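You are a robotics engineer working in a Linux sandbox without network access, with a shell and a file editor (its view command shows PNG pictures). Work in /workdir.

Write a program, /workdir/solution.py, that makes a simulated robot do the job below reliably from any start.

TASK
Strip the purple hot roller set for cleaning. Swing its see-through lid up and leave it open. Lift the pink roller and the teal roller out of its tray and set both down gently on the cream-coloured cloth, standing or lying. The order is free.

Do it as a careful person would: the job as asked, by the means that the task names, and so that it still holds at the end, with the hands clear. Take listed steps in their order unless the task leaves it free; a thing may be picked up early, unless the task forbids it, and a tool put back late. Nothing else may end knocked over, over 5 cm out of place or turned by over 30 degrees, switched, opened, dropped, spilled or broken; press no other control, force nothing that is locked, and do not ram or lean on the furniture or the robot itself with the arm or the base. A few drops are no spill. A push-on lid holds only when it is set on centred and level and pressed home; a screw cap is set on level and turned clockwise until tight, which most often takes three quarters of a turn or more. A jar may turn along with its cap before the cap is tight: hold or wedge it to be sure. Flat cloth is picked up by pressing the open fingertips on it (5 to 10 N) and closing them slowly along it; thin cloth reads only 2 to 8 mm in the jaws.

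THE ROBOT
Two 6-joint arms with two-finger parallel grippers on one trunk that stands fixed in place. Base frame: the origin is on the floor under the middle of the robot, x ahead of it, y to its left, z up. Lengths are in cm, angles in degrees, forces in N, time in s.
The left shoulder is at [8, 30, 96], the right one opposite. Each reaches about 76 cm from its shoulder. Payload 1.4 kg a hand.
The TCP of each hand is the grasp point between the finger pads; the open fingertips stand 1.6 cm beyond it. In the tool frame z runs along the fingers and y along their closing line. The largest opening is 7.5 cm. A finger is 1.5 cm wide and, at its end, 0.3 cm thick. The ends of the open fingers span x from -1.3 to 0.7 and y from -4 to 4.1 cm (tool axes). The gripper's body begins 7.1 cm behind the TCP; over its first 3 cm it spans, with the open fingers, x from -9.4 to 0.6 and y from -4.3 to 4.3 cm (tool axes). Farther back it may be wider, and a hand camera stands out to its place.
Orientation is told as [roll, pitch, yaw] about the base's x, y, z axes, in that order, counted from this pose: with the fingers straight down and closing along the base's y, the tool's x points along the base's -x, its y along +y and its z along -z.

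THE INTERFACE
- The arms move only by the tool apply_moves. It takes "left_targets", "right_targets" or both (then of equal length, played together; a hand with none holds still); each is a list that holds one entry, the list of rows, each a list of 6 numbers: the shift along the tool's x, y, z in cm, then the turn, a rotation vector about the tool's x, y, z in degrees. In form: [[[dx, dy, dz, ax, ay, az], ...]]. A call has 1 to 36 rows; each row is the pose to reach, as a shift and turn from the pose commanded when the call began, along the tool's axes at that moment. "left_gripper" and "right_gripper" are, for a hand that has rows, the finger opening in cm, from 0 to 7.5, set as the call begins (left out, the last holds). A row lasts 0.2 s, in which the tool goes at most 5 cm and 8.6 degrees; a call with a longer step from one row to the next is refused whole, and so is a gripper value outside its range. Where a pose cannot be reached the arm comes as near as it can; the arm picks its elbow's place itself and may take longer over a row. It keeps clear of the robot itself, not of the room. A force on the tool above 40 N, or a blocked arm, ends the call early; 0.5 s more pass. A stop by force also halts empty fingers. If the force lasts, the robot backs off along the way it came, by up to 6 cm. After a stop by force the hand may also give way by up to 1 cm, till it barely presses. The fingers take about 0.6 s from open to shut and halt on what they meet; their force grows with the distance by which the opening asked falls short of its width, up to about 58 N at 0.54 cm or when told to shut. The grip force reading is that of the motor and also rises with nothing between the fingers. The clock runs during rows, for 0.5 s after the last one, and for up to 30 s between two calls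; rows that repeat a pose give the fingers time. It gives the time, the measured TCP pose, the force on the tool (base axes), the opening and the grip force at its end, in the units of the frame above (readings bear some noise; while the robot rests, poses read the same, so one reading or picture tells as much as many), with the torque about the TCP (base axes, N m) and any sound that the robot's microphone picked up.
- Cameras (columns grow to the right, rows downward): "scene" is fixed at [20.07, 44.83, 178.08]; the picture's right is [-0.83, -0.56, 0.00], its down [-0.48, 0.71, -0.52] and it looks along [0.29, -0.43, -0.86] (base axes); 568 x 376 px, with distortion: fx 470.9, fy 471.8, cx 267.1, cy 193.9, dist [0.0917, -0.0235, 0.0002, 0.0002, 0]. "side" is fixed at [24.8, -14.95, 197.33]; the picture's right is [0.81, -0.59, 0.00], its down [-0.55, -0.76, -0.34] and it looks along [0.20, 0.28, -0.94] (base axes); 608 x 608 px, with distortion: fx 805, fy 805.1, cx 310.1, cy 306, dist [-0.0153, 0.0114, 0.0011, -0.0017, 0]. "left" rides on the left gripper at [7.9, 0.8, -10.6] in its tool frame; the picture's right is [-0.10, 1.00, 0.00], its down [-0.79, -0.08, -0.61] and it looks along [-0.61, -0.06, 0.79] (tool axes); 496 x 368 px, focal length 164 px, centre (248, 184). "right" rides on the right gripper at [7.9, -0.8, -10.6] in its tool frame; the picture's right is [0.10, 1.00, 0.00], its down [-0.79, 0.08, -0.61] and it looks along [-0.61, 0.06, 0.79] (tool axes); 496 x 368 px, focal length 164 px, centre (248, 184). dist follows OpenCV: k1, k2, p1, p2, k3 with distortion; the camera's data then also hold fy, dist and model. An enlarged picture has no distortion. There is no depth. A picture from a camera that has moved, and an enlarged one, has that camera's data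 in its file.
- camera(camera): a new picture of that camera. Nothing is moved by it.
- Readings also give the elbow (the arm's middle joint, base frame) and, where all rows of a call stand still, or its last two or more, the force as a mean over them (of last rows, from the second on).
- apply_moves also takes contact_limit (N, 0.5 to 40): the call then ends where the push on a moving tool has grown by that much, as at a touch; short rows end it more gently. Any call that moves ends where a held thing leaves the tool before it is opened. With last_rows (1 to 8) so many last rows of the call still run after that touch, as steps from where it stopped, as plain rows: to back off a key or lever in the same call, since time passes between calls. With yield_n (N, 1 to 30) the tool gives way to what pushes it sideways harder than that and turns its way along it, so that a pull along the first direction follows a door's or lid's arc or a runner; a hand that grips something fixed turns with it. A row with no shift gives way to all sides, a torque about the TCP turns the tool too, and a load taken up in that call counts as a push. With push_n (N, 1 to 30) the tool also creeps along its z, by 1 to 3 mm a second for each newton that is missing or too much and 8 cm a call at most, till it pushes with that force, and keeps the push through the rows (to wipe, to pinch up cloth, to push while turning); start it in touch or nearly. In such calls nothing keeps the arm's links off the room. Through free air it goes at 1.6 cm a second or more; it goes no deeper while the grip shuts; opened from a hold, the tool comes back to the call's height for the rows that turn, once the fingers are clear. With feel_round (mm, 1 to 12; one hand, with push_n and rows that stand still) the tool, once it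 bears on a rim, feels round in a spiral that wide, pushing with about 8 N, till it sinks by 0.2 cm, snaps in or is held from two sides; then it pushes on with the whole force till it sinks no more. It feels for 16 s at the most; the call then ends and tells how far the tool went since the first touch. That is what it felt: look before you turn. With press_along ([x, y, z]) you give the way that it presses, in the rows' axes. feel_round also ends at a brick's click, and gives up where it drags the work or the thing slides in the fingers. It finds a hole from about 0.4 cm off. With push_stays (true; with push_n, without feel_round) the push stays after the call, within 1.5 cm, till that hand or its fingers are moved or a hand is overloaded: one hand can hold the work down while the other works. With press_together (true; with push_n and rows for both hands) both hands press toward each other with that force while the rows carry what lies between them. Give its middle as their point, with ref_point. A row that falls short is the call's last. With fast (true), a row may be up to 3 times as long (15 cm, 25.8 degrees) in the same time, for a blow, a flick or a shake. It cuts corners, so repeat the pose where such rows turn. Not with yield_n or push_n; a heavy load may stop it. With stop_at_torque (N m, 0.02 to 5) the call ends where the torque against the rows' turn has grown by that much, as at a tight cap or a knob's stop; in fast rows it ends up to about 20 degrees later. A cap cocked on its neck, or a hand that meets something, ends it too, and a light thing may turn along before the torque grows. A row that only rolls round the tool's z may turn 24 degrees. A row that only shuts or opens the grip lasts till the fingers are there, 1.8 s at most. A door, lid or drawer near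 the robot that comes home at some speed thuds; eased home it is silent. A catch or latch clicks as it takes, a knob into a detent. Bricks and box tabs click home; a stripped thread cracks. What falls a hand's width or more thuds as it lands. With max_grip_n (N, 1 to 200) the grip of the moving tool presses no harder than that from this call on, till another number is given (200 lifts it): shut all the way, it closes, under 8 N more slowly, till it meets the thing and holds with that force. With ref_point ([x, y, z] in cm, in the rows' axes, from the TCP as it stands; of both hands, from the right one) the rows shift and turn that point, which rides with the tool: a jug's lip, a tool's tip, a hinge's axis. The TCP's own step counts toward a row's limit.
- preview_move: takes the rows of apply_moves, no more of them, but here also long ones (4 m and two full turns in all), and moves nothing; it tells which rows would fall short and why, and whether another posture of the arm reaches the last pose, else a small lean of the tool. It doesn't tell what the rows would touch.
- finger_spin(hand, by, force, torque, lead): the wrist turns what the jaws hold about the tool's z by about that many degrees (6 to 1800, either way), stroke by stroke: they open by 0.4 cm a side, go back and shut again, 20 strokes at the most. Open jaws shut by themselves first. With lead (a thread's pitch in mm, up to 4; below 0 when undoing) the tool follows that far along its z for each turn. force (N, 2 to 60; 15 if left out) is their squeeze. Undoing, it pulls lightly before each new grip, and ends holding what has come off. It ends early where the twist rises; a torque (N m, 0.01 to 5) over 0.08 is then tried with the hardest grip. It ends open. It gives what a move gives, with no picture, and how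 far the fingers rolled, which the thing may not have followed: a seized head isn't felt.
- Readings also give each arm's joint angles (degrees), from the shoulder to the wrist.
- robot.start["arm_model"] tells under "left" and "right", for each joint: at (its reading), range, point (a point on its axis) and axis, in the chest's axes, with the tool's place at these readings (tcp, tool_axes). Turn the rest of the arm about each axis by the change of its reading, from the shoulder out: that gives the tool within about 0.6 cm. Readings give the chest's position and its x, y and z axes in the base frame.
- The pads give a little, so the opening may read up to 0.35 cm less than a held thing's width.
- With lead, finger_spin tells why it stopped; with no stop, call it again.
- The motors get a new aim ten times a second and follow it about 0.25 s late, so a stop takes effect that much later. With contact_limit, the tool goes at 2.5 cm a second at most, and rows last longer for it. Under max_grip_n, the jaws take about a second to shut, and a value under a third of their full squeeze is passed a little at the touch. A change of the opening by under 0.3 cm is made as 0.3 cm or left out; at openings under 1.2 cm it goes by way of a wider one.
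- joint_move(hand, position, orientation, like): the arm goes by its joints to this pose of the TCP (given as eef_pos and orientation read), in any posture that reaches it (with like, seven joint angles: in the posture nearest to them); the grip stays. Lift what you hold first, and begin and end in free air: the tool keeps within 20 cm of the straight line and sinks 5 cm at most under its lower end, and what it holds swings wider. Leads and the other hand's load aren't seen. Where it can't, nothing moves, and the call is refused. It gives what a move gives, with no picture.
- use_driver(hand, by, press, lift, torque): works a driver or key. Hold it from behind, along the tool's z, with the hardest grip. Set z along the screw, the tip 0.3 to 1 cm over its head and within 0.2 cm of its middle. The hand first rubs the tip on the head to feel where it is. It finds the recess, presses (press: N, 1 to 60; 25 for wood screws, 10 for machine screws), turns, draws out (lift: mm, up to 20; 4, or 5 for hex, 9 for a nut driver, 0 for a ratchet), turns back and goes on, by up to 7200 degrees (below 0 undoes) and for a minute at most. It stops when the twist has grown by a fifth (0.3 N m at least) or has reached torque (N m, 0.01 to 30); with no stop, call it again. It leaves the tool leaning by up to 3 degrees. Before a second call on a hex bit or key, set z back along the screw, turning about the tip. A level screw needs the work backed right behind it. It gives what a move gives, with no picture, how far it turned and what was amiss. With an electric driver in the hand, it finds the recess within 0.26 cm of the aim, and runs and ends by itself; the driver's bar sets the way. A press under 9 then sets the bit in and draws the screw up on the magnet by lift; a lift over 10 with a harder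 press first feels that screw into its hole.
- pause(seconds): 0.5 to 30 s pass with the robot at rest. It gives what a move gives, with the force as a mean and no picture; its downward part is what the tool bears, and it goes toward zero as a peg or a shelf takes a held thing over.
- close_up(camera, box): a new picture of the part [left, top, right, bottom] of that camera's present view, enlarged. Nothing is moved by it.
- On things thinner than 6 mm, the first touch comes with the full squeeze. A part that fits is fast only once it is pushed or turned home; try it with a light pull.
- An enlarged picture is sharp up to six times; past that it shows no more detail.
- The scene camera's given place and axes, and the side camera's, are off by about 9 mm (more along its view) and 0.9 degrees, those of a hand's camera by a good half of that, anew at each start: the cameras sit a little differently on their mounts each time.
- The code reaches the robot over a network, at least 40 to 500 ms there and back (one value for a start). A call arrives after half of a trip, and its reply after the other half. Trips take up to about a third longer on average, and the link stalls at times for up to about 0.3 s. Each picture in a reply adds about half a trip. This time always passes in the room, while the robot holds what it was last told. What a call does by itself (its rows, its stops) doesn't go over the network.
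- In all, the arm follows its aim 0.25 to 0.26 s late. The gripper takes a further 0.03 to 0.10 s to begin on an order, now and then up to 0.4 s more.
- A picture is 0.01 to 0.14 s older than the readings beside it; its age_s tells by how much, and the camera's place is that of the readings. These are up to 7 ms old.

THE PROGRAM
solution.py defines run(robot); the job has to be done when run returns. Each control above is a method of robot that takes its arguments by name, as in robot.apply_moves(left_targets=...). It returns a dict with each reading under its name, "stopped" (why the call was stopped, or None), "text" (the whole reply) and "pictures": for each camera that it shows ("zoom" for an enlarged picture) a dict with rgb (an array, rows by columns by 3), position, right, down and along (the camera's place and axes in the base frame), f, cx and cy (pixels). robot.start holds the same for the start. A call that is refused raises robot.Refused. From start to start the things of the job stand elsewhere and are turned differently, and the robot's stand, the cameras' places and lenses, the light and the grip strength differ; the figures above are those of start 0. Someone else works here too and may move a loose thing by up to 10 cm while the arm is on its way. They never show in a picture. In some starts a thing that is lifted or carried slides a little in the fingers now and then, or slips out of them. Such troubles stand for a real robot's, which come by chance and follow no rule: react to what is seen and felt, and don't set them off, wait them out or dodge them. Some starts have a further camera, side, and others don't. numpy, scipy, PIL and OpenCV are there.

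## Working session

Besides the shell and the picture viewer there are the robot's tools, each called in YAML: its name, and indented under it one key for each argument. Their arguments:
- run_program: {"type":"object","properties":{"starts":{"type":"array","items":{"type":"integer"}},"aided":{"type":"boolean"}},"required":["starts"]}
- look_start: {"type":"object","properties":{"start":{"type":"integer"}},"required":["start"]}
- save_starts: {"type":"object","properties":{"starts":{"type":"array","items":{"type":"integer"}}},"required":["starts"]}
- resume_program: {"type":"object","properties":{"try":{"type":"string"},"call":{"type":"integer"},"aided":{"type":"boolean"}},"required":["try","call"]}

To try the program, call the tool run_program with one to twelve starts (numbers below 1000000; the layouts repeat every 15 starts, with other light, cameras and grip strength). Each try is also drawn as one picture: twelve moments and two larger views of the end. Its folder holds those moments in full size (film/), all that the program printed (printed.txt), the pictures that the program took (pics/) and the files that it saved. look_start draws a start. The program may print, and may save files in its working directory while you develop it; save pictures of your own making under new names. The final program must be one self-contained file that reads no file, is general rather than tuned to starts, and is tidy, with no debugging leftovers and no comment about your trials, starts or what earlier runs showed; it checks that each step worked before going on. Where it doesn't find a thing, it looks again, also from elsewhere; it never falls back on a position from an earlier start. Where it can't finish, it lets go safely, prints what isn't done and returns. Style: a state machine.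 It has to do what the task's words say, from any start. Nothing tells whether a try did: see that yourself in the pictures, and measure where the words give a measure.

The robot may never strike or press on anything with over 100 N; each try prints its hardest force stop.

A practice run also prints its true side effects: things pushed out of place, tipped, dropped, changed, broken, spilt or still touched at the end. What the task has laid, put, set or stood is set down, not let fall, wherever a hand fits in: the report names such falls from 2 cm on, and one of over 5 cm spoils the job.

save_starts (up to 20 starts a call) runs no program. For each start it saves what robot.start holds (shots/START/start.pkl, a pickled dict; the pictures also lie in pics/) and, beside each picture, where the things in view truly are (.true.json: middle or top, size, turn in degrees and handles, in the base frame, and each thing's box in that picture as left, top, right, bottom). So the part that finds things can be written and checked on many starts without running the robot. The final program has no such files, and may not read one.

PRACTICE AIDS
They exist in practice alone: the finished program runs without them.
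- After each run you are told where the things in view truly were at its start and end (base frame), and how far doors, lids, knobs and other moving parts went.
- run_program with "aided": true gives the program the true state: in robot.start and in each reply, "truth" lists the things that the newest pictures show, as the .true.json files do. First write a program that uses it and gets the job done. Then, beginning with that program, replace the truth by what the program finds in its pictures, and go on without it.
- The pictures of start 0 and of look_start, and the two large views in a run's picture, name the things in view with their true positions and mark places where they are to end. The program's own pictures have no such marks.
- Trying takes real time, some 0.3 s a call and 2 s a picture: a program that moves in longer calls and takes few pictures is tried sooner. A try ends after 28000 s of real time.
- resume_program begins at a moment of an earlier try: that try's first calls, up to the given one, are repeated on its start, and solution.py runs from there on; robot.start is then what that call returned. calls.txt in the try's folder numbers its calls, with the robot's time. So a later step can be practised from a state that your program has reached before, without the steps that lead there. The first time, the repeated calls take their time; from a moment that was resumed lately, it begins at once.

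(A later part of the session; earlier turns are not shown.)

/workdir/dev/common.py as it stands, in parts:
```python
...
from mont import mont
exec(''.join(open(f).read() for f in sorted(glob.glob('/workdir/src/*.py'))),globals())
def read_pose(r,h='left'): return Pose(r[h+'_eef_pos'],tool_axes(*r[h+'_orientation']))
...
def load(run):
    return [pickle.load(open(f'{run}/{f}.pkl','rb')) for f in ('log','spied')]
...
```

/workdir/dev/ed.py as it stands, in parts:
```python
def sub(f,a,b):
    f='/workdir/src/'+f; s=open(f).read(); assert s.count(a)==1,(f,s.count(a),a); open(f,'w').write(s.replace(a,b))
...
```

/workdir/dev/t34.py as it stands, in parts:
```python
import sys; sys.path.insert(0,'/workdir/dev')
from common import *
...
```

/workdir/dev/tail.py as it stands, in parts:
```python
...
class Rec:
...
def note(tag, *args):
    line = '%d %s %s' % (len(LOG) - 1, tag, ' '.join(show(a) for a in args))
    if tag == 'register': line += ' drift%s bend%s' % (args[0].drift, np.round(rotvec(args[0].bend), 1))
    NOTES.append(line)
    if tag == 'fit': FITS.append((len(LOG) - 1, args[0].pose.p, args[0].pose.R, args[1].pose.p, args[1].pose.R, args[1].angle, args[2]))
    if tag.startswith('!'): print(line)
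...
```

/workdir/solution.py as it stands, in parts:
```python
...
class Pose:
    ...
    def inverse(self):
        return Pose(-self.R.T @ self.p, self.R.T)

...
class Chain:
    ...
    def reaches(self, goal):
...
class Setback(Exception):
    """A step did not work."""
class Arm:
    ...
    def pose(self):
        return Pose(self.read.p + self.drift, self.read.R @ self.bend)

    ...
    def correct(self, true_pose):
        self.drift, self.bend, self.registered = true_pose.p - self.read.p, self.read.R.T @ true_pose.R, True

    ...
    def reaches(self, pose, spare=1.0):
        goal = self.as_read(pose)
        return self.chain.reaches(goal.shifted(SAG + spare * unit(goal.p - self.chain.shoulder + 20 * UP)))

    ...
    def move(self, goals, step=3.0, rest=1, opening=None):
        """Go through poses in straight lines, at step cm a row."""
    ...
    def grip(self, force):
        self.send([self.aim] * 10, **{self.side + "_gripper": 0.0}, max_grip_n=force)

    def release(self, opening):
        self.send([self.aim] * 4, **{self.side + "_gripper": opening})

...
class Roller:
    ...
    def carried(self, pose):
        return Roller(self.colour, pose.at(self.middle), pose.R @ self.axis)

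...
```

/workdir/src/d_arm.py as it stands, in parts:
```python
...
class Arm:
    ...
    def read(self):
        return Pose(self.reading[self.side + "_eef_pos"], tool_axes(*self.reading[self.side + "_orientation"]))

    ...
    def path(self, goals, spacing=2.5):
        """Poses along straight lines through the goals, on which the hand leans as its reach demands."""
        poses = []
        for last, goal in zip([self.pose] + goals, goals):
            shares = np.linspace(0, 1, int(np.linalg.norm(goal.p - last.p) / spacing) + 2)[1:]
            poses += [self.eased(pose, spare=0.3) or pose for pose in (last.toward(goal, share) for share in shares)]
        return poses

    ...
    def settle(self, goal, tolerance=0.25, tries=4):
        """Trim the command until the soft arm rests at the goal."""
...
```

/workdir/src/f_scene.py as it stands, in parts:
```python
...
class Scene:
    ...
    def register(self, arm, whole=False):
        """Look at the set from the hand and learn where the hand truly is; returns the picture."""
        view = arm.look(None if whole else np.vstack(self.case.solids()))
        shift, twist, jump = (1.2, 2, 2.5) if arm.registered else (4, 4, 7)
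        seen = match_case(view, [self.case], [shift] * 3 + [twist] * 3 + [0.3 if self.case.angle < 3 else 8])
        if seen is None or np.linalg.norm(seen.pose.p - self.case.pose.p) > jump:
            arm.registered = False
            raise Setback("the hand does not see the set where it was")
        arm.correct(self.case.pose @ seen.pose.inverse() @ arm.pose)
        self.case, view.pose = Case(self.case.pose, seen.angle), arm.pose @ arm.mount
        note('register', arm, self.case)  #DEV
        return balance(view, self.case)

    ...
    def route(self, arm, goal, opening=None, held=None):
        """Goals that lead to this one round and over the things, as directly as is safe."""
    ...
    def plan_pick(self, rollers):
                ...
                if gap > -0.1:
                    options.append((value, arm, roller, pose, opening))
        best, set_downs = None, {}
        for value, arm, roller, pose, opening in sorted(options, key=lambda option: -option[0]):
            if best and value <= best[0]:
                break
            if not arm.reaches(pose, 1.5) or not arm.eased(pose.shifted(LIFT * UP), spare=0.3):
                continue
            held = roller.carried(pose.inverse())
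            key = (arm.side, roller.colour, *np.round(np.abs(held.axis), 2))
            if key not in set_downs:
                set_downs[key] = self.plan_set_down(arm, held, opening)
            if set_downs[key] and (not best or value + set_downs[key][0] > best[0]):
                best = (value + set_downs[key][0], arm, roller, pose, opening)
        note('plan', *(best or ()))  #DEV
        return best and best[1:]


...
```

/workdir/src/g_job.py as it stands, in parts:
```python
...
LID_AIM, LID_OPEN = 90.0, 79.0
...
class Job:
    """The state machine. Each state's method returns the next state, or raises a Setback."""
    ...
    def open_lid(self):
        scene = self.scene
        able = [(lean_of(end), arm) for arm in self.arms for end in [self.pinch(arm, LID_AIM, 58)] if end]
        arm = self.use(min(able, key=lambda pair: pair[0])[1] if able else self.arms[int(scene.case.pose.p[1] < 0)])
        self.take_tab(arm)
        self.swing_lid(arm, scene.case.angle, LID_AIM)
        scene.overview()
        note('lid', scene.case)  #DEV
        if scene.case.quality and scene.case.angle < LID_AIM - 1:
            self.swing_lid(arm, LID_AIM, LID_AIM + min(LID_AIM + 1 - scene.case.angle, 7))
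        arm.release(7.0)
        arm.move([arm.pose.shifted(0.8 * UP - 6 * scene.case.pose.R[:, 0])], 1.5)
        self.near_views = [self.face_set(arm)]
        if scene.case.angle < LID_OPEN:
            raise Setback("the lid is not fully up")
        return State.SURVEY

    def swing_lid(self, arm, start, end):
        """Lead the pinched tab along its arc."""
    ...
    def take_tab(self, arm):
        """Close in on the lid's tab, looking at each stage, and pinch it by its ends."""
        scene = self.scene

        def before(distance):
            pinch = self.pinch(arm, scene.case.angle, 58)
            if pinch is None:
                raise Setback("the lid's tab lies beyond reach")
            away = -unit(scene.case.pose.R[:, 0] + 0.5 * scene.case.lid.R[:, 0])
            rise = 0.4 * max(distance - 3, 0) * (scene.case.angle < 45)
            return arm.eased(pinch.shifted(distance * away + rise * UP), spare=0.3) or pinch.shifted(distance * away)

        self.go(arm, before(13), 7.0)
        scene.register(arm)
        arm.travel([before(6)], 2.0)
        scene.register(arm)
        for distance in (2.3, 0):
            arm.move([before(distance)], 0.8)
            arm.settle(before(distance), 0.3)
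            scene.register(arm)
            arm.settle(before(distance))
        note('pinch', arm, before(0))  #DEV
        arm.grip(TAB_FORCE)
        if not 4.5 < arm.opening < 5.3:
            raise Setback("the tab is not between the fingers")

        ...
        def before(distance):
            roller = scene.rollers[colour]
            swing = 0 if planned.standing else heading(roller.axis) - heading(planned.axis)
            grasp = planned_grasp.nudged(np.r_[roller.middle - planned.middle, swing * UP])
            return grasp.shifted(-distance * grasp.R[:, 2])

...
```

```bash
cd /workdir && python3 - <<'E'
import pickle,glob,json
log=pickle.load(open('runs/015_start22/log.pkl','rb'))
for x in log[0][2]['truth']: print({k:v for k,v in x.items() if k!='box'})
for f in sorted(glob.glob('shots/*/start.pkl'),key=lambda s:int(s.split('/')[1])):
    s=pickle.load(open(f,'rb')); print(f.split('/')[1], 'side' in s['pictures'], end='; ')
E
ls runs | tr '\n' ' '
```

```text
{'name': 'hot roller lid', 'centre': [57.9, 16.0, 100.7], 'handles': [[50.4, 16.0, 96.9]], 'moves': 'turns', 'axis': [0.0, 1.0, 0.0], 'pivot': [64.7, 16.0, 96.2], 'now': -0.0, 'shut_open': [0.0, 95.0]}
{'name': 'hair roller', 'centre': [56.6, 17.5, 99.1], 'size': [3.2, 3.0, 6.0], 'yaw': -54.0, 'tilt': 0, 'foot_top_z': [96.1, 102.1]}
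{'name': 'cotton handkerchief', 'centre': [48.7, -12.7, 90.1], 'corners': [[36.2, 0.0, 90.1], [36.4, -26.0, 90.5], [62.9, -26.5, 90.1], [62.7, -0.5, 90.2]], 'top_z': 90.5, 'own_corners': [[62.9, -26.5, 90.1], [62.7, -0.5, 90.2], [36.2, 0.0, 90.1], [36.4, -26.0, 90.5]], 'lies_open': 1.0}
{'name': 'hair roller', 'centre': [56.2, 23.8, 99.1], 'size': [3.2, 3.0, 6.0], 'yaw': 0.0, 'tilt': 0, 'foot_top_z': [96.1, 102.1]}
{'name': 'blue washcloth', 'centre': [51.8, 45.1, 90.3], 'corners': [[38.2, 54.8, 90.3], [42.4, 31.2, 90.4], [66.2, 35.2, 90.3], [62.1, 58.7, 90.3]], 'top_z': 90.4, 'own_corners': [[66.2, 35.2, 90.3], [62.1, 58.7, 90.3], [38.2, 54.8, 90.3], [42.4, 31.2, 90.4]], 'lies_open': 1.0}
{'name': 'hot roller set power switch', 'centre': [50.1, 9.5, 92.8], 'handles': [[49.6, 9.5, 92.6]], 'moves': 'turns', 'axis': [0.0, 1.0, 0.0], 'pivot': [51.0, 9.5, 93.2], 'now': -24.0, 'shut_open': [-24.0, 24.0]}
{'name': 'hot roller set', 'centre': [58.0, 16.0, 94.2], 'size': [22.0, 14.0, 8.5], 'yaw': -90.0, 'tilt': 0, 'foot_top_z': [90.0, 98.5]}
{'name': 'folding counter side top drawer', 'centre': [53.6, -5.8, 74.2], 'handles': [[34.5, -5.8, 76.8]], 'moves': 'slides', 'axis': [-1.0, 0.0, 0.0], 'now': 0.0, 'shut_open': [0.0, 36.0]}
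{'name': 'folding counter cupboard right door', 'centre': [36.8, 40.9, 47.5], 'handles': [[33.1, 59.0, 77.6]], 'moves': 'turns', 'axis': [0.0, 0.0, 1.0], 'pivot': [36.0, 19.9, 8.8], 'now': 0.0, 'shut_open': [0.0, 105.0]}
{'name': 'spin dryer power switch', 'centre': [60.1, 59.5, 110.6], 'handles': [[59.6, 59.5, 110.4]], 'moves': 'turns', 'axis': [0.0, 1.0, 0.0], 'pivot': [61.0, 59.5, 111.0], 'now': -24.0, 'shut_open': [-24.0, 24.0]}
{'name': 'counter scale tare button', 'centre': [72.4, 31.5, 91.9], 'handles': [[72.4, 31.5, 92.1]], 'moves': 'slides', 'axis': [0.0, 0.0, -1.0], 'now': -0.0, 'shut_open': [0.0, 0.2]}
{'name': 'steam iron', 'centre': [75.0, -15.0, 97.6], 'size': [28.0, 11.5, 15.1], 'yaw': -90.0, 'tilt': 0, 'foot_top_z': [90.0, 105.1], 'handles': [[75.0, -16.0, 102.9]]}
{'name': 'steam iron heat dial', 'centre': [75.0, -16.5, 97.9], 'handles': [[75.0, -16.5, 98.0]], 'moves': 'turns', 'axis': [0.0, 0.0, -1.0], 'pivot': [75.0, -16.5, 97.4], 'now': 0.0, 'shut_open': [0.0, 270.0]}
0 True; 1 True; 2 True; 3 True; 4 True; 5 True; 6 True; 7 True; 8 True; 9 True; 10 True; 11 True; 12 True; 13 True; 14 True; 15 True; 16 True; 17 True; 18 True; 19 True; 002_start0 003_start0 004_start0 005_start0 005_start4 006_start1 006_start10 006_start12 006_start14 006_start3 006_start5 006_start6 006_start7 006_start8 006_start9 007_start1 007_start4 008_start1 009_start14 009_start20 009_start27 009_start3 009_start39 009_start4 009_start7 009_start8 010_start1 011_start1 012_start1 012_start4 012_start8 013_start12 013_start3 013_start4 014_start0 014_start2 014_start3 014_start5 014_start6 014_start7 015_start10 015_start11 015_start13 015_start14 015_start22 015_start9 
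```

```bash
cd /workdir && python3 - <<'E'
import sys; sys.path.insert(0,'/workdir/dev')
from ed import *
sub('g_job.py','''        if scene.case.quality and scene.case.angle < LID_AIM - 1:
            self.swing_lid(arm, LID_AIM, LID_AIM + min(LID_AIM + 1 - scene.case.angle, 7))
''','''        if scene.case.quality and scene.case.angle < LID_AIM - 3:
            self.swing_lid(arm, LID_AIM, LID_AIM + min(LID_AIM - 1 - scene.case.angle, 6))
''') if 0 else None
print(open('dev/ed.py').read())
E
```

```text
def sub(f,a,b):
    f='/workdir/src/'+f; s=open(f).read(); assert s.count(a)==1,(f,s.count(a),a); open(f,'w').write(s.replace(a,b))
def between(f,a,b,new):
    f='/workdir/src/'+f; s=open(f).read(); i=s.index(a); j=s.index(b,i) if b else len(s); open(f,'w').write(s[:i]+new+s[j:])
```

```bash
cd /workdir && python3 - <<'E'
import sys; sys.path.insert(0,'/workdir/dev')
from ed import *
sub('g_job.py','''        if scene.case.quality and scene.case.angle < LID_AIM - 1:
            self.swing_lid(arm, LID_AIM, LID_AIM + min(LID_AIM + 1 - scene.case.angle, 7))
''','''        if scene.case.quality and scene.case.angle < LID_AIM - 3:
            self.swing_lid(arm, LID_AIM, LID_AIM + min(LID_AIM - 1 - scene.case.angle, 6))
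''')
sub('f_scene.py','''        arm.correct(self.case.pose @ seen.pose.inverse() @ arm.pose)
''','''        arm.correct(self.case.pose @ seen.pose.inverse() @ arm.pose)
        for other in self.arms:
            other.drift = other.drift if other.registered else arm.drift
''')
sub('f_scene.py','''            held = roller.carried(pose.inverse())
''','''            value -= 0.3 * (not arm.reaches(pose, 3.5))
            held = roller.carried(pose.inverse())
''')
E
cat >> dev/tail.py <<'E'
HACK = '@HACK@'.split(',')
_rinit = Rec.__init__
def rinit(s, robot):
    _rinit(s, robot)
    if 'noside' in HACK: s.start = dict(s.start, pictures={k: v for k, v in s.start['pictures'].items() if k != 'side'})
Rec.__init__ = rinit
DONE_HACKS = []
if any(h.startswith('half') for h in HACK):
    _swing = Job.swing_lid
    def swing(self, arm, start, end):
        if not DONE_HACKS:
            DONE_HACKS.append(1); _swing(self, arm, start, [25, 45, 72][int(self.scene.case.pose.p[1] * 100) % 3]); raise Setback('hack half')
        _swing(self, arm, start, end)
    Job.swing_lid = swing
if any(h.startswith('drop') for h in HACK):
    _go = Job.go
    def go(self, arm, goal, opening=None, step=3.0):
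        if self.held is not None and len(DONE_HACKS) < 1:
            DONE_HACKS.append(1)
            path = arm.path(self.scene.route(arm, goal, opening, self.held))
            rs = np.random.RandomState(int(self.scene.case.pose.p[1] * 100)); share = rs.uniform(0, 1) if 'dropat' not in HACK[0] else float(HACK[0][6:])
            arm.move(path[:max(1, int(share * len(path)))], step)
            note('!drop', share, arm)
            arm.release(arm.opening + 0.8); arm.grip(15); raise Setback('hack drop')
        _go(self, arm, goal, opening, step)
    Job.go = go
E
cat > dev/build.py <<'E'
import glob,sys
s=''.join(open(f).read() for f in sorted(glob.glob('/workdir/src/*.py')))
if 'final' in sys.argv: s=''.join(l for l in s.splitlines(True) if '#DEV' not in l)
else: s+=open('/workdir/dev/tail.py').read().replace('@HACK@',','.join(sys.argv[1:]))
compile(s,'solution.py','exec'); open('/workdir/solution.py','w').write(s)
E
python3 dev/build.py noside half
```

```text
(no output)
```

run_program:
  starts: [30,31,34,38,40]
  aided: true

```text
start 30: the program ran to its end; ended at 213 s after 106 calls; force stops 0; side effects: none; picture: runs/016_start30/film.png
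truly, at the start (base frame, cm): hot roller lid middle [57.9, 11.0, 100.7], turned to -0.0 degrees (shut 0.0, open 95.0); hair roller middle [54.6, 10.5, 99.1], turned -91.0 degrees; cotton handkerchief middle [48.7, -17.7, 90.1], its own corners [[62.9, -31.5, 90.1], [62.7, -5.5, 90.2], [36.2, -5.0, 90.1], [36.4, -31.0, 90.5]], 100% lying open; hair roller middle [59.9, 7.1, 99.1], turned 47.0 degrees; blue washcloth middle [51.8, 40.1, 90.3], its own corners [[66.2, 30.2, 90.3], [62.1, 53.7, 90.3], [38.2, 49.8, 90.3], [42.4, 26.2, 90.4]], 100% lying open; hot roller set power switch middle [50.1, 4.5, 92.8], turned to -24.0 degrees (shut -24.0, open 24.0); hot roller set middle [58.0, 11.0, 94.2], turned -90.0 degrees; spin dryer power switch middle [60.1, 54.5, 110.6], turned to -24.0 degrees (shut -24.0, open 24.0)
truly, at the end (base frame, cm): hot roller lid middle [69.3, 11.0, 103.0], turned to 90.3 degrees (shut 0.0, open 95.0); hair roller middle [46.1, -22.2, 93.1], turned -125.0 degrees; cotton handkerchief middle [48.7, -17.7, 90.1], its own corners [[62.9, -31.5, 90.1], [62.7, -5.5, 90.2], [36.2, -5.0, 90.1], [36.4, -31.0, 90.5]], 100% lying open; hair roller middle [45.8, -13.8, 93.1], turned 17.0 degrees; blue washcloth middle [51.8, 40.1, 90.3], its own corners [[66.2, 30.2, 90.3], [62.1, 53.7, 90.3], [38.2, 49.8, 90.3], [42.4, 26.2, 90.4]], 100% lying open
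truly, parts that move: hot roller lid turns from 0 (shut) to 95 (open) degrees: -0 at the start, -0 to 90.3 on the way, 90.3 at the end; hot roller set power switch turns from -24 (shut) to 24 (open) degrees: -24 at the start, -24 to -24 on the way, -24 at the end; spin dryer power switch turns from -24 (shut) to 24 (open) degrees: -24 at the start, -24 to -24 on the way, -24 at the end; folding counter side top drawer slides from 0 (shut) to 360 (open) mm: 0 at the start, 0 to 0 on the way, 0 at the end; counter scale tare button slides from 0 (shut) to 2 (open) mm: -0 at the start, -0 to -0 on the way, -0 at the end; steam iron heat dial turns from 0 (shut) to 270 (open) degrees: 0 at the start, 0 to 0 on the way, 0 at the end; folding counter side second drawer slides from 0 (shut) to 360 (open) mm: 0 at the start, 0 to 0 on the way, 0 at the end
OPEN_LID: hack half
PICK: the pink roller is not where it was
Done: the lid stands open and both rollers rest on the cloth.

start 31: the program ran to its end; ended at 181 s after 93 calls; force stops 0; side effects: none; picture: runs/016_start31/film.png
truly, at the start (base frame, cm): hot roller lid middle [57.9, 11.0, 100.7], turned to -0.0 degrees (shut 0.0, open 95.0); hair roller middle [57.7, 12.8, 99.1], turned -73.0 degrees; cotton handkerchief middle [48.7, -17.7, 90.1], its own corners [[62.9, -31.5, 90.1], [62.7, -5.5, 90.2], [36.2, -5.0, 90.1], [36.4, -31.0, 90.5]], 100% lying open; hair roller middle [59.1, 6.8, 99.1], turned -112.0 degrees; blue washcloth middle [51.8, 40.1, 90.3], its own corners [[66.2, 30.2, 90.3], [62.1, 53.7, 90.3], [38.2, 49.8, 90.3], [42.4, 26.2, 90.4]], 100% lying open; hot roller set power switch middle [50.1, 4.5, 92.8], turned to -24.0 degrees (shut -24.0, open 24.0);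 hot roller set middle [58.0, 11.0, 94.2], turned -90.0 degrees; spin dryer power switch middle [60.1, 54.5, 110.6], turned to -24.0 degrees (shut -24.0, open 24.0); counter scale tare button middle [72.4, 26.5, 91.9], slid to -0.0 (shut 0.0, open 0.2)
truly, at the end (base frame, cm): hot roller lid middle [69.3, 11.0, 103.0], turned to 90.9 degrees (shut 0.0, open 95.0); hair roller middle [47.5, -20.8, 93.1], turned -105.0 degrees; cotton handkerchief middle [48.7, -17.7, 90.1], its own corners [[62.8, -31.5, 90.1], [62.7, -5.5, 90.2], [36.2, -5.0, 90.1], [36.4, -31.0, 90.5]], 100% lying open; hair roller middle [45.6, -13.2, 93.1], turned -136.0 degrees; blue washcloth middle [51.8, 40.1, 90.3], its own corners [[66.2, 30.2, 90.3], [62.1, 53.7, 90.3], [38.2, 49.8, 90.3], [42.4, 26.2, 90.4]], 100% lying open; spin dryer power switch middle [60.1, 54.5, 110.6], turned to -24.0 degrees (shut -24.0, open 24.0); catch cup middle [45.0, 77.0, 94.3], turned 90.0 degrees
truly, parts that move: hot roller lid turns from 0 (shut) to 95 (open) degrees: -0 at the start, -0 to 91.3 on the way, 90.9 at the end; hot roller set power switch turns from -24 (shut) to 24 (open) degrees: -24 at the start, -24 to -24 on the way, -24 at the end; spin dryer power switch turns from -24 (shut) to 24 (open) degrees: -24 at the start, -24 to -24 on the way, -24 at the end; counter scale tare button slides from 0 (shut) to 2 (open) mm: -0 at the start, -0 to -0 on the way, -0 at the end; folding counter side top drawer slides from 0 (shut) to 360 (open) mm: 0 at the start, 0 to 0 on the way, 0 at the end; steam iron heat dial turns from 0 (shut) to 270 (open) degrees: 0 at the start, 0 to 0 on the way, 0 at the end; folding counter side second drawer slides from 0 (shut) to 360 (open) mm: 0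 at the start, 0 to 0 on the way, 0 at the end
OPEN_LID: hack half
Done: the lid stands open and both rollers rest on the cloth.

start 34: the program ran to its end; ended at 514 s after 211 calls; force stops 0; side effects: none; picture: runs/016_start34/film.png
truly, at the start (base frame, cm): hot roller lid middle [62.9, 6.0, 100.7], turned to -0.0 degrees (shut 0.0, open 95.0); hair roller middle [63.6, 13.0, 99.1], turned -1.0 degrees; cotton handkerchief middle [53.7, -22.7, 90.1], its own corners [[67.9, -36.5, 90.1], [67.7, -10.5, 90.2], [41.2, -10.0, 90.1], [41.4, -36.0, 90.5]], 100% lying open; hair roller middle [62.5, -1.2, 99.1], turned 92.0 degrees; blue washcloth middle [56.8, 35.1, 90.3], its own corners [[71.2, 25.2, 90.3], [67.1, 48.7, 90.3], [43.2, 44.8, 90.3], [47.4, 21.2, 90.4]], 100% lying open; folding counter side top drawer middle [58.6, -15.8, 74.2], slid to 0.0 (shut 0.0, open 36.0); hot roller set power switch middle [55.1, -0.5, 92.8], turned to -24.0 degrees (shut -24.0, open 24.0); hot roller set middle [63.0, 6.0, 94.2], turned -90.0 degrees; folding counter cupboard right door middle [41.8, 30.9, 47.5], turned to 0.0 degrees (shut 0.0, open 105.0)
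truly, at the end (base frame, cm): hot roller lid middle [71.6, 6.0, 104.2], turned to 70.2 degrees (shut 0.0, open 95.0); hair roller middle [63.6, 13.0, 99.1], turned 0.0 degrees; cotton handkerchief middle [53.7, -22.7, 90.1], its own corners [[67.9, -36.5, 90.1], [67.7, -10.5, 90.2], [41.2, -10.0, 90.1], [41.4, -36.0, 90.5]], 100% lying open; hair roller middle [62.5, -1.2, 99.1], turned 93.0 degrees; blue washcloth middle [56.8, 35.1, 90.3], its own corners [[71.2, 25.2, 90.3], [67.1, 48.7, 90.3], [43.2, 44.8, 90.3], [47.4, 21.2, 90.4]], 100% lying open
truly, parts that move: hot roller lid turns from 0 (shut) to 95 (open) degrees: -0 at the start, -0 to 70.2 on the way, 70.2 at the end; folding counter side top drawer slides from 0 (shut) to 360 (open) mm: 0 at the start, 0 to 0 on the way, 0 at the end; hot roller set power switch turns from -24 (shut) to 24 (open) degrees: -24 at the start, -24 to -24 on the way, -24 at the end; folding counter cupboard right door turns from 0 (shut) to 105 (open) degrees: 0 at the start, 0 to 0 on the way, 0 at the end; counter scale tare button slides from 0 (shut) to 2 (open) mm: -0 at the start, -0 to -0 on the way, -0 at the end; steam iron heat dial turns from 0 (shut) to 270 (open) degrees: 0 at the start, 0 to 0 on the way, 0 at the end
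OPEN_LID: hack half
OPEN_LID: the hand does not see the set where it was
OPEN_LID: the hand does not see the set where it was
OPEN_LID: the hand does not see the set where it was
OPEN_LID: the hand does not see the set where it was
OPEN_LID: the hand does not see the set where it was
OPEN_LID: the hand does not see the set where it was
OPEN_LID: the hand does not see the set where it was
OPEN_LID: the hand does not see the set where it was
OPEN_LID: the hand does not see the set where it was
OPEN_LID: the hand does not see the set where it was
OPEN_LID: the hand does not see the set where it was
OPEN_LID: the hand does not see the set where it was
Not done: the lid is not open; the teal roller is not set down on the cloth; the pink roller is not set down on the cloth

start 38: the program ran to its end; ended at 193 s after 98 calls; force stops 0; side effects: none; picture: runs/016_start38/film.png
truly, at the start (base frame, cm): hot roller lid middle [57.9, 6.0, 100.7], turned to -0.0 degrees (shut 0.0, open 95.0); hair roller middle [55.5, 8.1, 99.1], turned 152.0 degrees; cotton handkerchief middle [48.7, -22.7, 90.1], its own corners [[62.9, -36.5, 90.1], [62.7, -10.5, 90.2], [36.2, -10.0, 90.1], [36.4, -36.0, 90.5]], 100% lying open; hair roller middle [61.7, 2.9, 99.1], turned 83.0 degrees; blue washcloth middle [51.8, 35.1, 90.3], its own corners [[66.2, 25.2, 90.3], [62.1, 48.7, 90.3], [38.2, 44.8, 90.3], [42.4, 21.2, 90.4]], 100% lying open; spin dryer power switch middle [60.1, 49.5, 110.6], turned to -24.0 degrees (shut -24.0, open 24.0); hot roller set power switch middle [50.1, -0.5, 92.8], turned to -24.0 degrees (shut -24.0, open 24.0); hot roller set middle [58.0, 6.0, 94.2], turned -90.0 degrees; counter scale tare button middle [72.4, 21.5,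 91.9], slid to -0.0 (shut 0.0, open 0.2)
truly, at the end (base frame, cm): hot roller lid middle [69.1, 6.0, 103.1], turned to 89.0 degrees (shut 0.0, open 95.0); hair roller middle [45.8, -23.0, 93.1], turned 139.0 degrees; cotton handkerchief middle [48.8, -22.7, 90.1], its own corners [[62.9, -36.6, 90.1], [62.8, -10.5, 90.2], [36.3, -10.0, 90.1], [36.5, -35.9, 90.5]], 100% lying open; hair roller middle [53.3, -18.3, 93.1], turned 24.0 degrees; blue washcloth middle [51.8, 35.1, 90.3], its own corners [[66.2, 25.2, 90.3], [62.1, 48.7, 90.3], [38.2, 44.8, 90.3], [42.4, 21.2, 90.4]], 100% lying open; spin dryer power switch middle [60.1, 49.5, 110.6], turned to -24.0 degrees (shut -24.0, open 24.0)
truly, parts that move: hot roller lid turns from 0 (shut) to 95 (open) degrees: -0 at the start, -0 to 89 on the way, 89 at the end; spin dryer power switch turns from -24 (shut) to 24 (open) degrees: -24 at the start, -24 to -24 on the way, -24 at the end; hot roller set power switch turns from -24 (shut) to 24 (open) degrees: -24 at the start, -24 to -24 on the way, -24 at the end; counter scale tare button slides from 0 (shut) to 2 (open) mm: -0 at the start, -0 to -0 on the way, -0 at the end; folding counter side top drawer slides from 0 (shut) to 360 (open) mm: 0 at the start, 0 to 0 on the way, 0 at the end; steam iron heat dial turns from 0 (shut) to 270 (open) degrees: 0 at the start, 0 to 0 on the way, 0 at the end; folding counter side second drawer slides from 0 (shut) to 360 (open) mm: 0 at the start, 0 to 0 on the way, 0 at the end
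OPEN_LID: hack half
Done: the lid stands open and both rollers rest on the cloth.

start 40: the program ran to its end; ended at 205 s after 101 calls; force stops 0; side effects: none; picture: runs/016_start40/film.png
truly, at the start (base frame, cm): hot roller lid middle [62.9, 11.0, 100.7], turned to -0.0 degrees (shut 0.0, open 95.0); hair roller middle [61.0, 16.4, 99.1], turned 62.0 degrees; cotton handkerchief middle [53.7, -17.7, 90.1], its own corners [[67.9, -31.5, 90.1], [67.7, -5.5, 90.2], [41.2, -5.0, 90.1], [41.4, -31.0, 90.5]], 100% lying open; hair roller middle [60.6, 3.6, 99.1], turned 29.0 degrees; blue washcloth middle [56.8, 40.1, 90.3], its own corners [[71.2, 30.2, 90.3], [67.1, 53.7, 90.3], [43.2, 49.8, 90.3], [47.4, 26.2, 90.4]], 100% lying open; hot roller set power switch middle [55.1, 4.5, 92.8], turned to -24.0 degrees (shut -24.0, open 24.0); folding counter side top drawer middle [58.6, -10.8, 74.2], slid to 0.0 (shut 0.0, open 36.0); hot roller set middle [63.0, 11.0, 94.2], turned -90.0 degrees; folding counter cupboard right door middle [41.8, 35.9, 47.5], turned to 0.0 degrees (shut 0.0, open 105.0)
truly, at the end (base frame, cm): hot roller lid middle [74.1, 11.0, 103.1], turned to 89.3 degrees (shut 0.0, open 95.0); hair roller middle [50.9, -20.6, 93.1], turned 5.0 degrees; cotton handkerchief middle [53.7, -17.7, 90.1], its own corners [[67.9, -31.5, 90.1], [67.7, -5.5, 90.2], [41.2, -5.0, 90.1], [41.4, -31.0, 90.5]], 100% lying open; hair roller middle [56.6, -14.3, 93.1], turned 24.0 degrees; blue washcloth middle [56.8, 40.1, 90.3], its own corners [[71.2, 30.2, 90.3], [67.1, 53.7, 90.3], [43.2, 49.8, 90.3], [47.4, 26.2, 90.4]], 100% lying open
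truly, parts that move: hot roller lid turns from 0 (shut) to 95 (open) degrees: -0 at the start, -0 to 89.8 on the way, 89.3 at the end; hot roller set power switch turns from -24 (shut) to 24 (open) degrees: -24 at the start, -24 to -24 on the way, -24 at the end; folding counter side top drawer slides from 0 (shut) to 360 (open) mm: 0 at the start, 0 to 0 on the way, 0 at the end; folding counter cupboard right door turns from 0 (shut) to 105 (open) degrees: 0 at the start, 0 to 0 on the way, 0 at the end; counter scale tare button slides from 0 (shut) to 2 (open) mm: -0 at the start, -0 to -0 on the way, -0 at the end; steam iron heat dial turns from 0 (shut) to 270 (open) degrees: 0 at the start, 0 to 0 on the way, 0 at the end; folding counter side second drawer slides from 0 (shut) to 360 (open) mm: 0 at the start, 0 to 0 on the way, 0 at the end; spin dryer power switch turns from -24 (shut) to 24 (open) degrees: -24 at the start, -24 to -24 on the way, -24 at the end
OPEN_LID: hack half
Done: the lid stands open and both rollers rest on the cloth.
```

```bash
cd /workdir && sed -n 25,75p runs/016_start34/notes.txt | cut -c1-220
```

```text
16 move l p[ 63.7   5.5 109.6] o[  4. -68.  -5.] lag[-1.47 -0.35 -1.05] w5.02 F[-6.  3. -1.] 11 {}
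16 arc l p[ 63.7   5.5 109.6] o[  4. -68.  -5.] lag[-1.47 -0.35 -1.05] w5.02 F[-6.  3. -1.] [-6.61 -0.36 12.47]
17 move l p[ 65.53   5.43 110.06] o[  3. -71.  -4.] lag[-1.02 -0.44 -0.92] w4.99 F[ 9. -5.  5.] 2 {}
17 arc l p[ 65.53   5.43 110.06] o[  3. -71.  -4.] lag[-1.02 -0.44 -0.92] w4.99 F[ 9. -5.  5.] [-4.77 -0.45 12.97]
17 setback hack half
17 state RECOVER
18 move l p[ 66.26   5.54 111.01] o[  0. -74.  -0.] lag[-0.29 -0.33  0.03] w5.98 F[ 2. -2.  2.] 4 {'left_gripper': 5.99}
19 move l p[ 60.86   5.38 112.79] o[  3. -73.  -3.] lag[ 0.36 -0.13 -1.41] w5.98 F[-2.  2. -5.] 8 {}
19 route 1 4.22 2.00
20 move l p[ 26.3   44.74 106.54] o[  0. -20.  37.] lag[ 0.08 -0.24  0.15] w5.98 F[-1. -2. -2.] 23 {}
21 fit view case[64.7   5.55 90.24] yaw1.0 lid70.2 0.95 0.95 0.95
21 route 1 9.86 2.00
22 move l p[ 47.96   9.88 107.18] o[ -0. -44. -12.] lag[-0.57  0.22  0.03] w6.97 F[-4.  2. -2.] 18 {'left_gripper': 7.0}
23 fit view case[64.    5.67 90.8 ] yaw1.8 lid69.2 0.93 0.93 0.93
23 register l p[ 48.52  10.17 106.98] o[  1. -44. -14.] lag[-0.57  0.22  0.03] w6.97 F[-4.  2. -2.] case[64.58  5.85 90.65] yaw0.6 lid69.2 drift[ 0.78 -0.73  1.77] bend[ 2.7 -5.4  1.2]
23 state SURVEY
23 route 1 10.67 2.00
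24 move l p[ 26.67  45.23 106.22] o[  0. -20.  36.] lag[-0.11 -0.04  0.03] w6.97 F[-3. -4. -4.] 18 {}
25 fit view case[64.63  5.76 90.51] yaw0.6 lid70.7 0.95 0.95 0.95
25 state OPEN_LID
25 route 1 11.49 2.00
26 move l p[ 53.82   5.96 116.11] o[ -0. -73.   1.] lag[-0.31  0.23 -0.12] w6.97 F[-4.  3. -3.] 21 {'left_gripper': 7.0}
27 fit view case[65.23  6.26 90.61] yaw-0.2 lid70.0 0.88 0.88 0.88
27 register l p[ 52.8    6.06 115.99] o[ -6. -74.   7.] lag[-0.31  0.23 -0.12] w6.97 F[-4.  3. -3.] case[64.58  5.85 90.65] yaw0.6 lid70.0 drift[-0.24 -0.63  1.65] bend[ 2.4 -6.2 -0.5]
28 move l p[ 59.87   5.81 113.66] o[  1. -75.  -0.] lag[-0.57  0.01  0.16] w6.97 F[-5.  3. -3.] 8 {}
29 fit view case[65.11  5.67 90.28] yaw0.3 lid67.5 0.95 0.92 0.95
29 register l p[ 59.31   5.7  114.02] o[  3. -75.  -2.] lag[-0.57  0.01  0.16] w6.97 F[-5.  3. -3.] case[64.58  5.85 90.65] yaw0.6 lid67.5 drift[-0.8  -0.74  2.01] bend[ 1.8 -6.3 -0.1]
30 move l p[ 63.08   5.64 112.67] o[ -0. -75.   1.] lag[-0.2  -0.2   0.73] w6.97 F[ 7. -5.  4.] 6 {}
31 move l p[ 63.29   5.72 110.95] o[  1. -74.   0.] lag[-0.17 -0.29  0.13] w6.97 F[ 2. -3.  2.] 3 {}
32 move l p[ 63.28   5.75 111.27] o[  1. -74.  -0.] lag[-0.18 -0.26  0.01] w6.97 F[-4.  3. -3.] 2 {}
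33 fit view case[67.61  5.93 91.2 ] yaw1.1 lid53.3 0.39 0.38 0.39
33 setback the hand does not see the set where it was
33 state RECOVER
34 move l p[ 63.28   5.76 111.29] o[  1. -74.  -0.] lag[-0.18 -0.25  0.03] w6.97 F[-4.  1. -3.] 4 {'left_gripper': 7.0}
35 move l p[ 57.91   5.58 114.09] o[  1. -74.  -0.] lag[ 0.39 -0.09 -0.37] w6.97 F[ 4. -3.  2.] 8 {}
35 route 1 7.46 2.00
36 move l p[ 24.98  45.06 106.39] o[  0. -20.  38.] lag[-0.22 -0.2  -0.04] w6.97 F[-1. -1. -1.] 22 {}
37 fit view case[64.61  5.83 90.59] yaw0.7 lid71.0 0.95 0.95 0.95
37 route 1 9.86 2.00
38 move l p[ 48.2   10.02 107.36] o[ -0. -44. -12.] lag[-0.33  0.35  0.21] w6.97 F[-4.  2. -4.] 19 {'left_gripper': 7.0}
39 fit view case[63.27  6.06 91.12] yaw2.3 lid69.3 0.94 0.94 0.94
39 register l p[ 49.88  10.11 107.15] o[  0. -43. -14.] lag[-0.33  0.35  0.21] w6.97 F[-4.  2. -4.] case[64.58  5.85 90.65] yaw0.6 lid69.3 drift[ 0.88 -0.65  1.8 ] bend[ 2.7 -5.3  1.4]
39 state SURVEY
39 route 1 9.74 2.00
40 move l p[ 26.61  45.43 106.11] o[  0. -20.  36.] lag[-0.27  0.08 -0.11] w6.97 F[-2. -4. -2.] 19 {}
41 fit view case[64.58  5.86 90.63] yaw0.7 lid71.4 0.95 0.95 0.95
41 state OPEN_LID
41 route 1 11.49 2.00
42 move l p[ 54.12   6.07 116.19] o[ -0. -73.   1.] lag[-0.21  0.34 -0.13] w6.97 F[-4.  4. -3.] 21 {'left_gripper': 7.0}
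43 fit view case[65.3   6.36 90.63] yaw-0.3 lid69.6 0.90 0.90 0.89
43 register l p[ 52.93   6.11 116.  ] o[ -6. -74.   8.] lag[-0.21  0.34 -0.13] w6.97 F[-4.  4. -3.] case[64.58  5.85 90.65] yaw0.6 lid69.6 drift[-0.31 -0.61  1.61] bend[ 2.4 -6.4 -0.5]
```

```bash
cd /workdir && python3 - <<'E'
import sys; sys.path.insert(0,'/workdir/dev')
from ed import *
sub('g_job.py','''            arm.settle(before(distance), 0.3)
            scene.register(arm)
''','''            if scene.case.angle < 45:
                arm.settle(before(distance), 0.3)
                scene.register(arm)
''')
E
grep -h "arc l\|^[0-9]* pinch\|lid " runs/016_start3[018]/notes.txt runs/016_start40/notes.txt | grep -v register | grep -v fit | cut -c1-170; sed -i 's/\[25, 45, 72\]\[int(self.scene.case.pose.p\[1\] \* 100) % 3\]/[50, 62, 72][int(self.scene.case.pose.p[1] * 100) % 3]/' dev/tail.py;  python3 dev/build.py drop,half
```

```text
11 pinch l p[49.46 11.92 97.19] o[  0. -58.   0.] lag[-0.38 -0.02 -0.04] w7.01 F[-6.  2. -1.] pose[49.51 12.01 96.96] o[  0. -58.   0.]
13 arc l p[ 51.35  12.04 103.35] o[  1. -55.  -0.] lag[-0.87  0.02 -1.43] w4.99 F[-7.  6. -7.] [-12.58   0.03   7.02]
14 arc l p[ 57.1   12.15 108.86] o[  2. -55.  -3.] lag[-1.08  0.12 -0.89] w4.99 F[-11.   5.  -8.] [-6.83  0.12 12.53]
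15 arc l p[ 58.64  12.01 109.58] o[  2. -54.  -3.] lag[-1.53 -0.02 -0.73] w4.99 F[-14.   8.  -8.] [-5.3  -0.04 13.24]
37 pinch l p[ 58.57  12.01 109.78] o[ -1. -60.   1.] lag[0.43 0.04 0.97] w6.97 F[ 6. -2.  6.] pose[ 58.34  12.03 109.58] o[  0. -58.   0.]
39 arc l p[ 63.93  12.11 110.49] o[  1. -65.  -1.] lag[-0.53  0.1   0.35] w4.99 F[-12.   6.  -6.] [ 0.07  0.07 14.32]
40 lid case[58.11 12.03 89.64] yaw0.1 lid92.2
11 pinch l p[49.37  9.89 98.97] o[  0. -58.  -0.] lag[-0.5   0.04 -0.06] w6.99 F[-5.  2. -1.] pose[49.45 10.04 98.79] o[  0. -58.  -0.]
13 arc l p[ 50.54  10.01 103.76] o[  1. -55.  -1.] lag[-0.77  0.06 -1.38] w4.99 F[-4.  3. -6.] [-13.34  -0.02   5.64]
30 pinch l p[ 50.66  10.02 103.86] o[  0. -58.  -0.] lag[-0.42  0.16 -0.2 ] w6.97 F[-4.  2. -2.] pose[ 50.63  10.03 103.82] o[  0. -58.  -0.]
32 arc l p[ 54.72  10.08 109.2 ] o[  2. -58.  -2.] lag[-1.09  0.15 -0.92] w4.99 F[-6.  2. -3.] [-9.13  0.07 11.12]
33 arc l p[ 62.49  10.02 112.46] o[  0. -62.  -1.] lag[-0.67  0.09 -0.06] w4.99 F[-8.  4. -4.] [-1.33  0.05 14.45]
34 arc l p[ 63.93  10.04 112.5 ] o[ -0. -63.  -0.] lag[-0.63  0.1   0.17] w4.99 F[-7.  2. -3.] [ 0.12  0.08 14.51]
35 lid case[58.05  9.99 91.43] yaw-0.3 lid86.3
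36 arc l p[ 64.48  10.04 112.47] o[ -0. -64.   0.] lag[-0.73  0.1   0.32] w4.99 F[-9.  4. -4.] [ 0.67  0.09 14.5 ]
12 pinch l p[48.85  6.36 97.03] o[ -1. -58.   1.] lag[-0.42 -0.18  0.38] w6.99 F[-0. -2.  2.] pose[48.88  6.53 96.8 ] o[  0. -58.   0.]
14 arc l p[ 50.01   6.56 101.65] o[  0. -56.  -0.] lag[-0.71  0.02 -1.31] w5.00 F[-5.  5. -6.] [-13.28   0.02   5.53]
35 pinch l p[ 50.12   6.55 101.75] o[ -0. -58.   1.] lag[-0.26 -0.22  0.12] w6.99 F[-2.  0.  1.] pose[ 50.03   6.54 101.77] o[  0. -58.   0.]
37 arc l p[ 54.03   6.7  106.96] o[  1. -60.  -1.] lag[-1.14  0.02 -0.96] w4.98 F[-9.  6. -4.] [-9.23  0.13 10.91]
38 arc l p[ 62.17   6.64 110.44] o[  0. -66.   0.] lag[-0.38 -0.02  0.05] w5.00 F[-11.   8.  -7.] [-1.05  0.04 14.49]
39 arc l p[ 63.46   6.64 110.46] o[ -0. -67.   1.] lag[-0.5   0.    0.22] w5.00 F[-13.   8.  -7.] [ 0.24  0.03 14.53]
40 lid case[57.48  6.58 89.44] yaw0.3 lid89.9
12 pinch l p[53.55 12.22 97.8 ] o[ -0. -58.   1.] lag[-0.38 -0.04  0.11] w7.00 F[-6.  2. -1.] pose[53.6  12.28 97.7 ] o[  0. -58.   1.]
14 arc l p[ 54.58  12.29 102.28] o[  1. -55.  -1.] lag[-0.83 -0.01 -1.63] w4.97 F[-5.  3. -4.] [-13.45  -0.01   5.25]
33 pinch l p[ 54.6   12.41 102.07] o[  0. -58.   1.] lag[-0.12  0.05  0.42] w6.97 F[ 0. -0.  2.] pose[ 54.54  12.3  102.14] o[  0. -58.   1.]
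35 arc l p[ 58.14  12.47 107.31] o[  3. -61.  -3.] lag[-1.39  0.11 -1.11] w5.00 F[-8.  4. -2.] [-9.84  0.12 10.37]
36 arc l p[ 66.55  12.54 111.21] o[  0. -72.   0.] lag[-0.6   0.08  0.09] w5.00 F[-6.  2. -2.] [-1.37  0.08 14.45]
37 arc l p[ 68.17  12.52 111.22] o[  0. -73.   0.] lag[-0.47  0.04  0.22] w5.00 F[-12.   4.  -4.] [ 0.25  0.05 14.49]
38 lid case[62.2  12.4  90.34] yaw0.7 lid91.3
```

```bash
cd /workdir && python3 - <<'E'
s=open('dev/tail.py').read()
s=s.replace("if not DONE_HACKS:\n            DONE_HACKS.append(1); _swing","if 'half' not in DONE_HACKS:\n            DONE_HACKS.append('half'); _swing").replace("len(DONE_HACKS) < 1:\n            DONE_HACKS.append(1)","'drop' not in DONE_HACKS:\n            DONE_HACKS.append('drop')")
open('dev/tail.py','w').write(s)
E
python3 dev/build.py drop,half && tail -25 solution.py | head -12
```

```text
_rinit = Rec.__init__
def rinit(s, robot):
    _rinit(s, robot)
    if 'noside' in HACK: s.start = dict(s.start, pictures={k: v for k, v in s.start['pictures'].items() if k != 'side'})
Rec.__init__ = rinit
DONE_HACKS = []
if any(h.startswith('half') for h in HACK):
    _swing = Job.swing_lid
    def swing(self, arm, start, end):
        if 'half' not in DONE_HACKS:
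            DONE_HACKS.append('half'); _swing(self, arm, start, [50, 62, 72][int(self.scene.case.pose.p[1] * 100) % 3]); raise Setback('hack half')
        _swing(self, arm, start, end)
```

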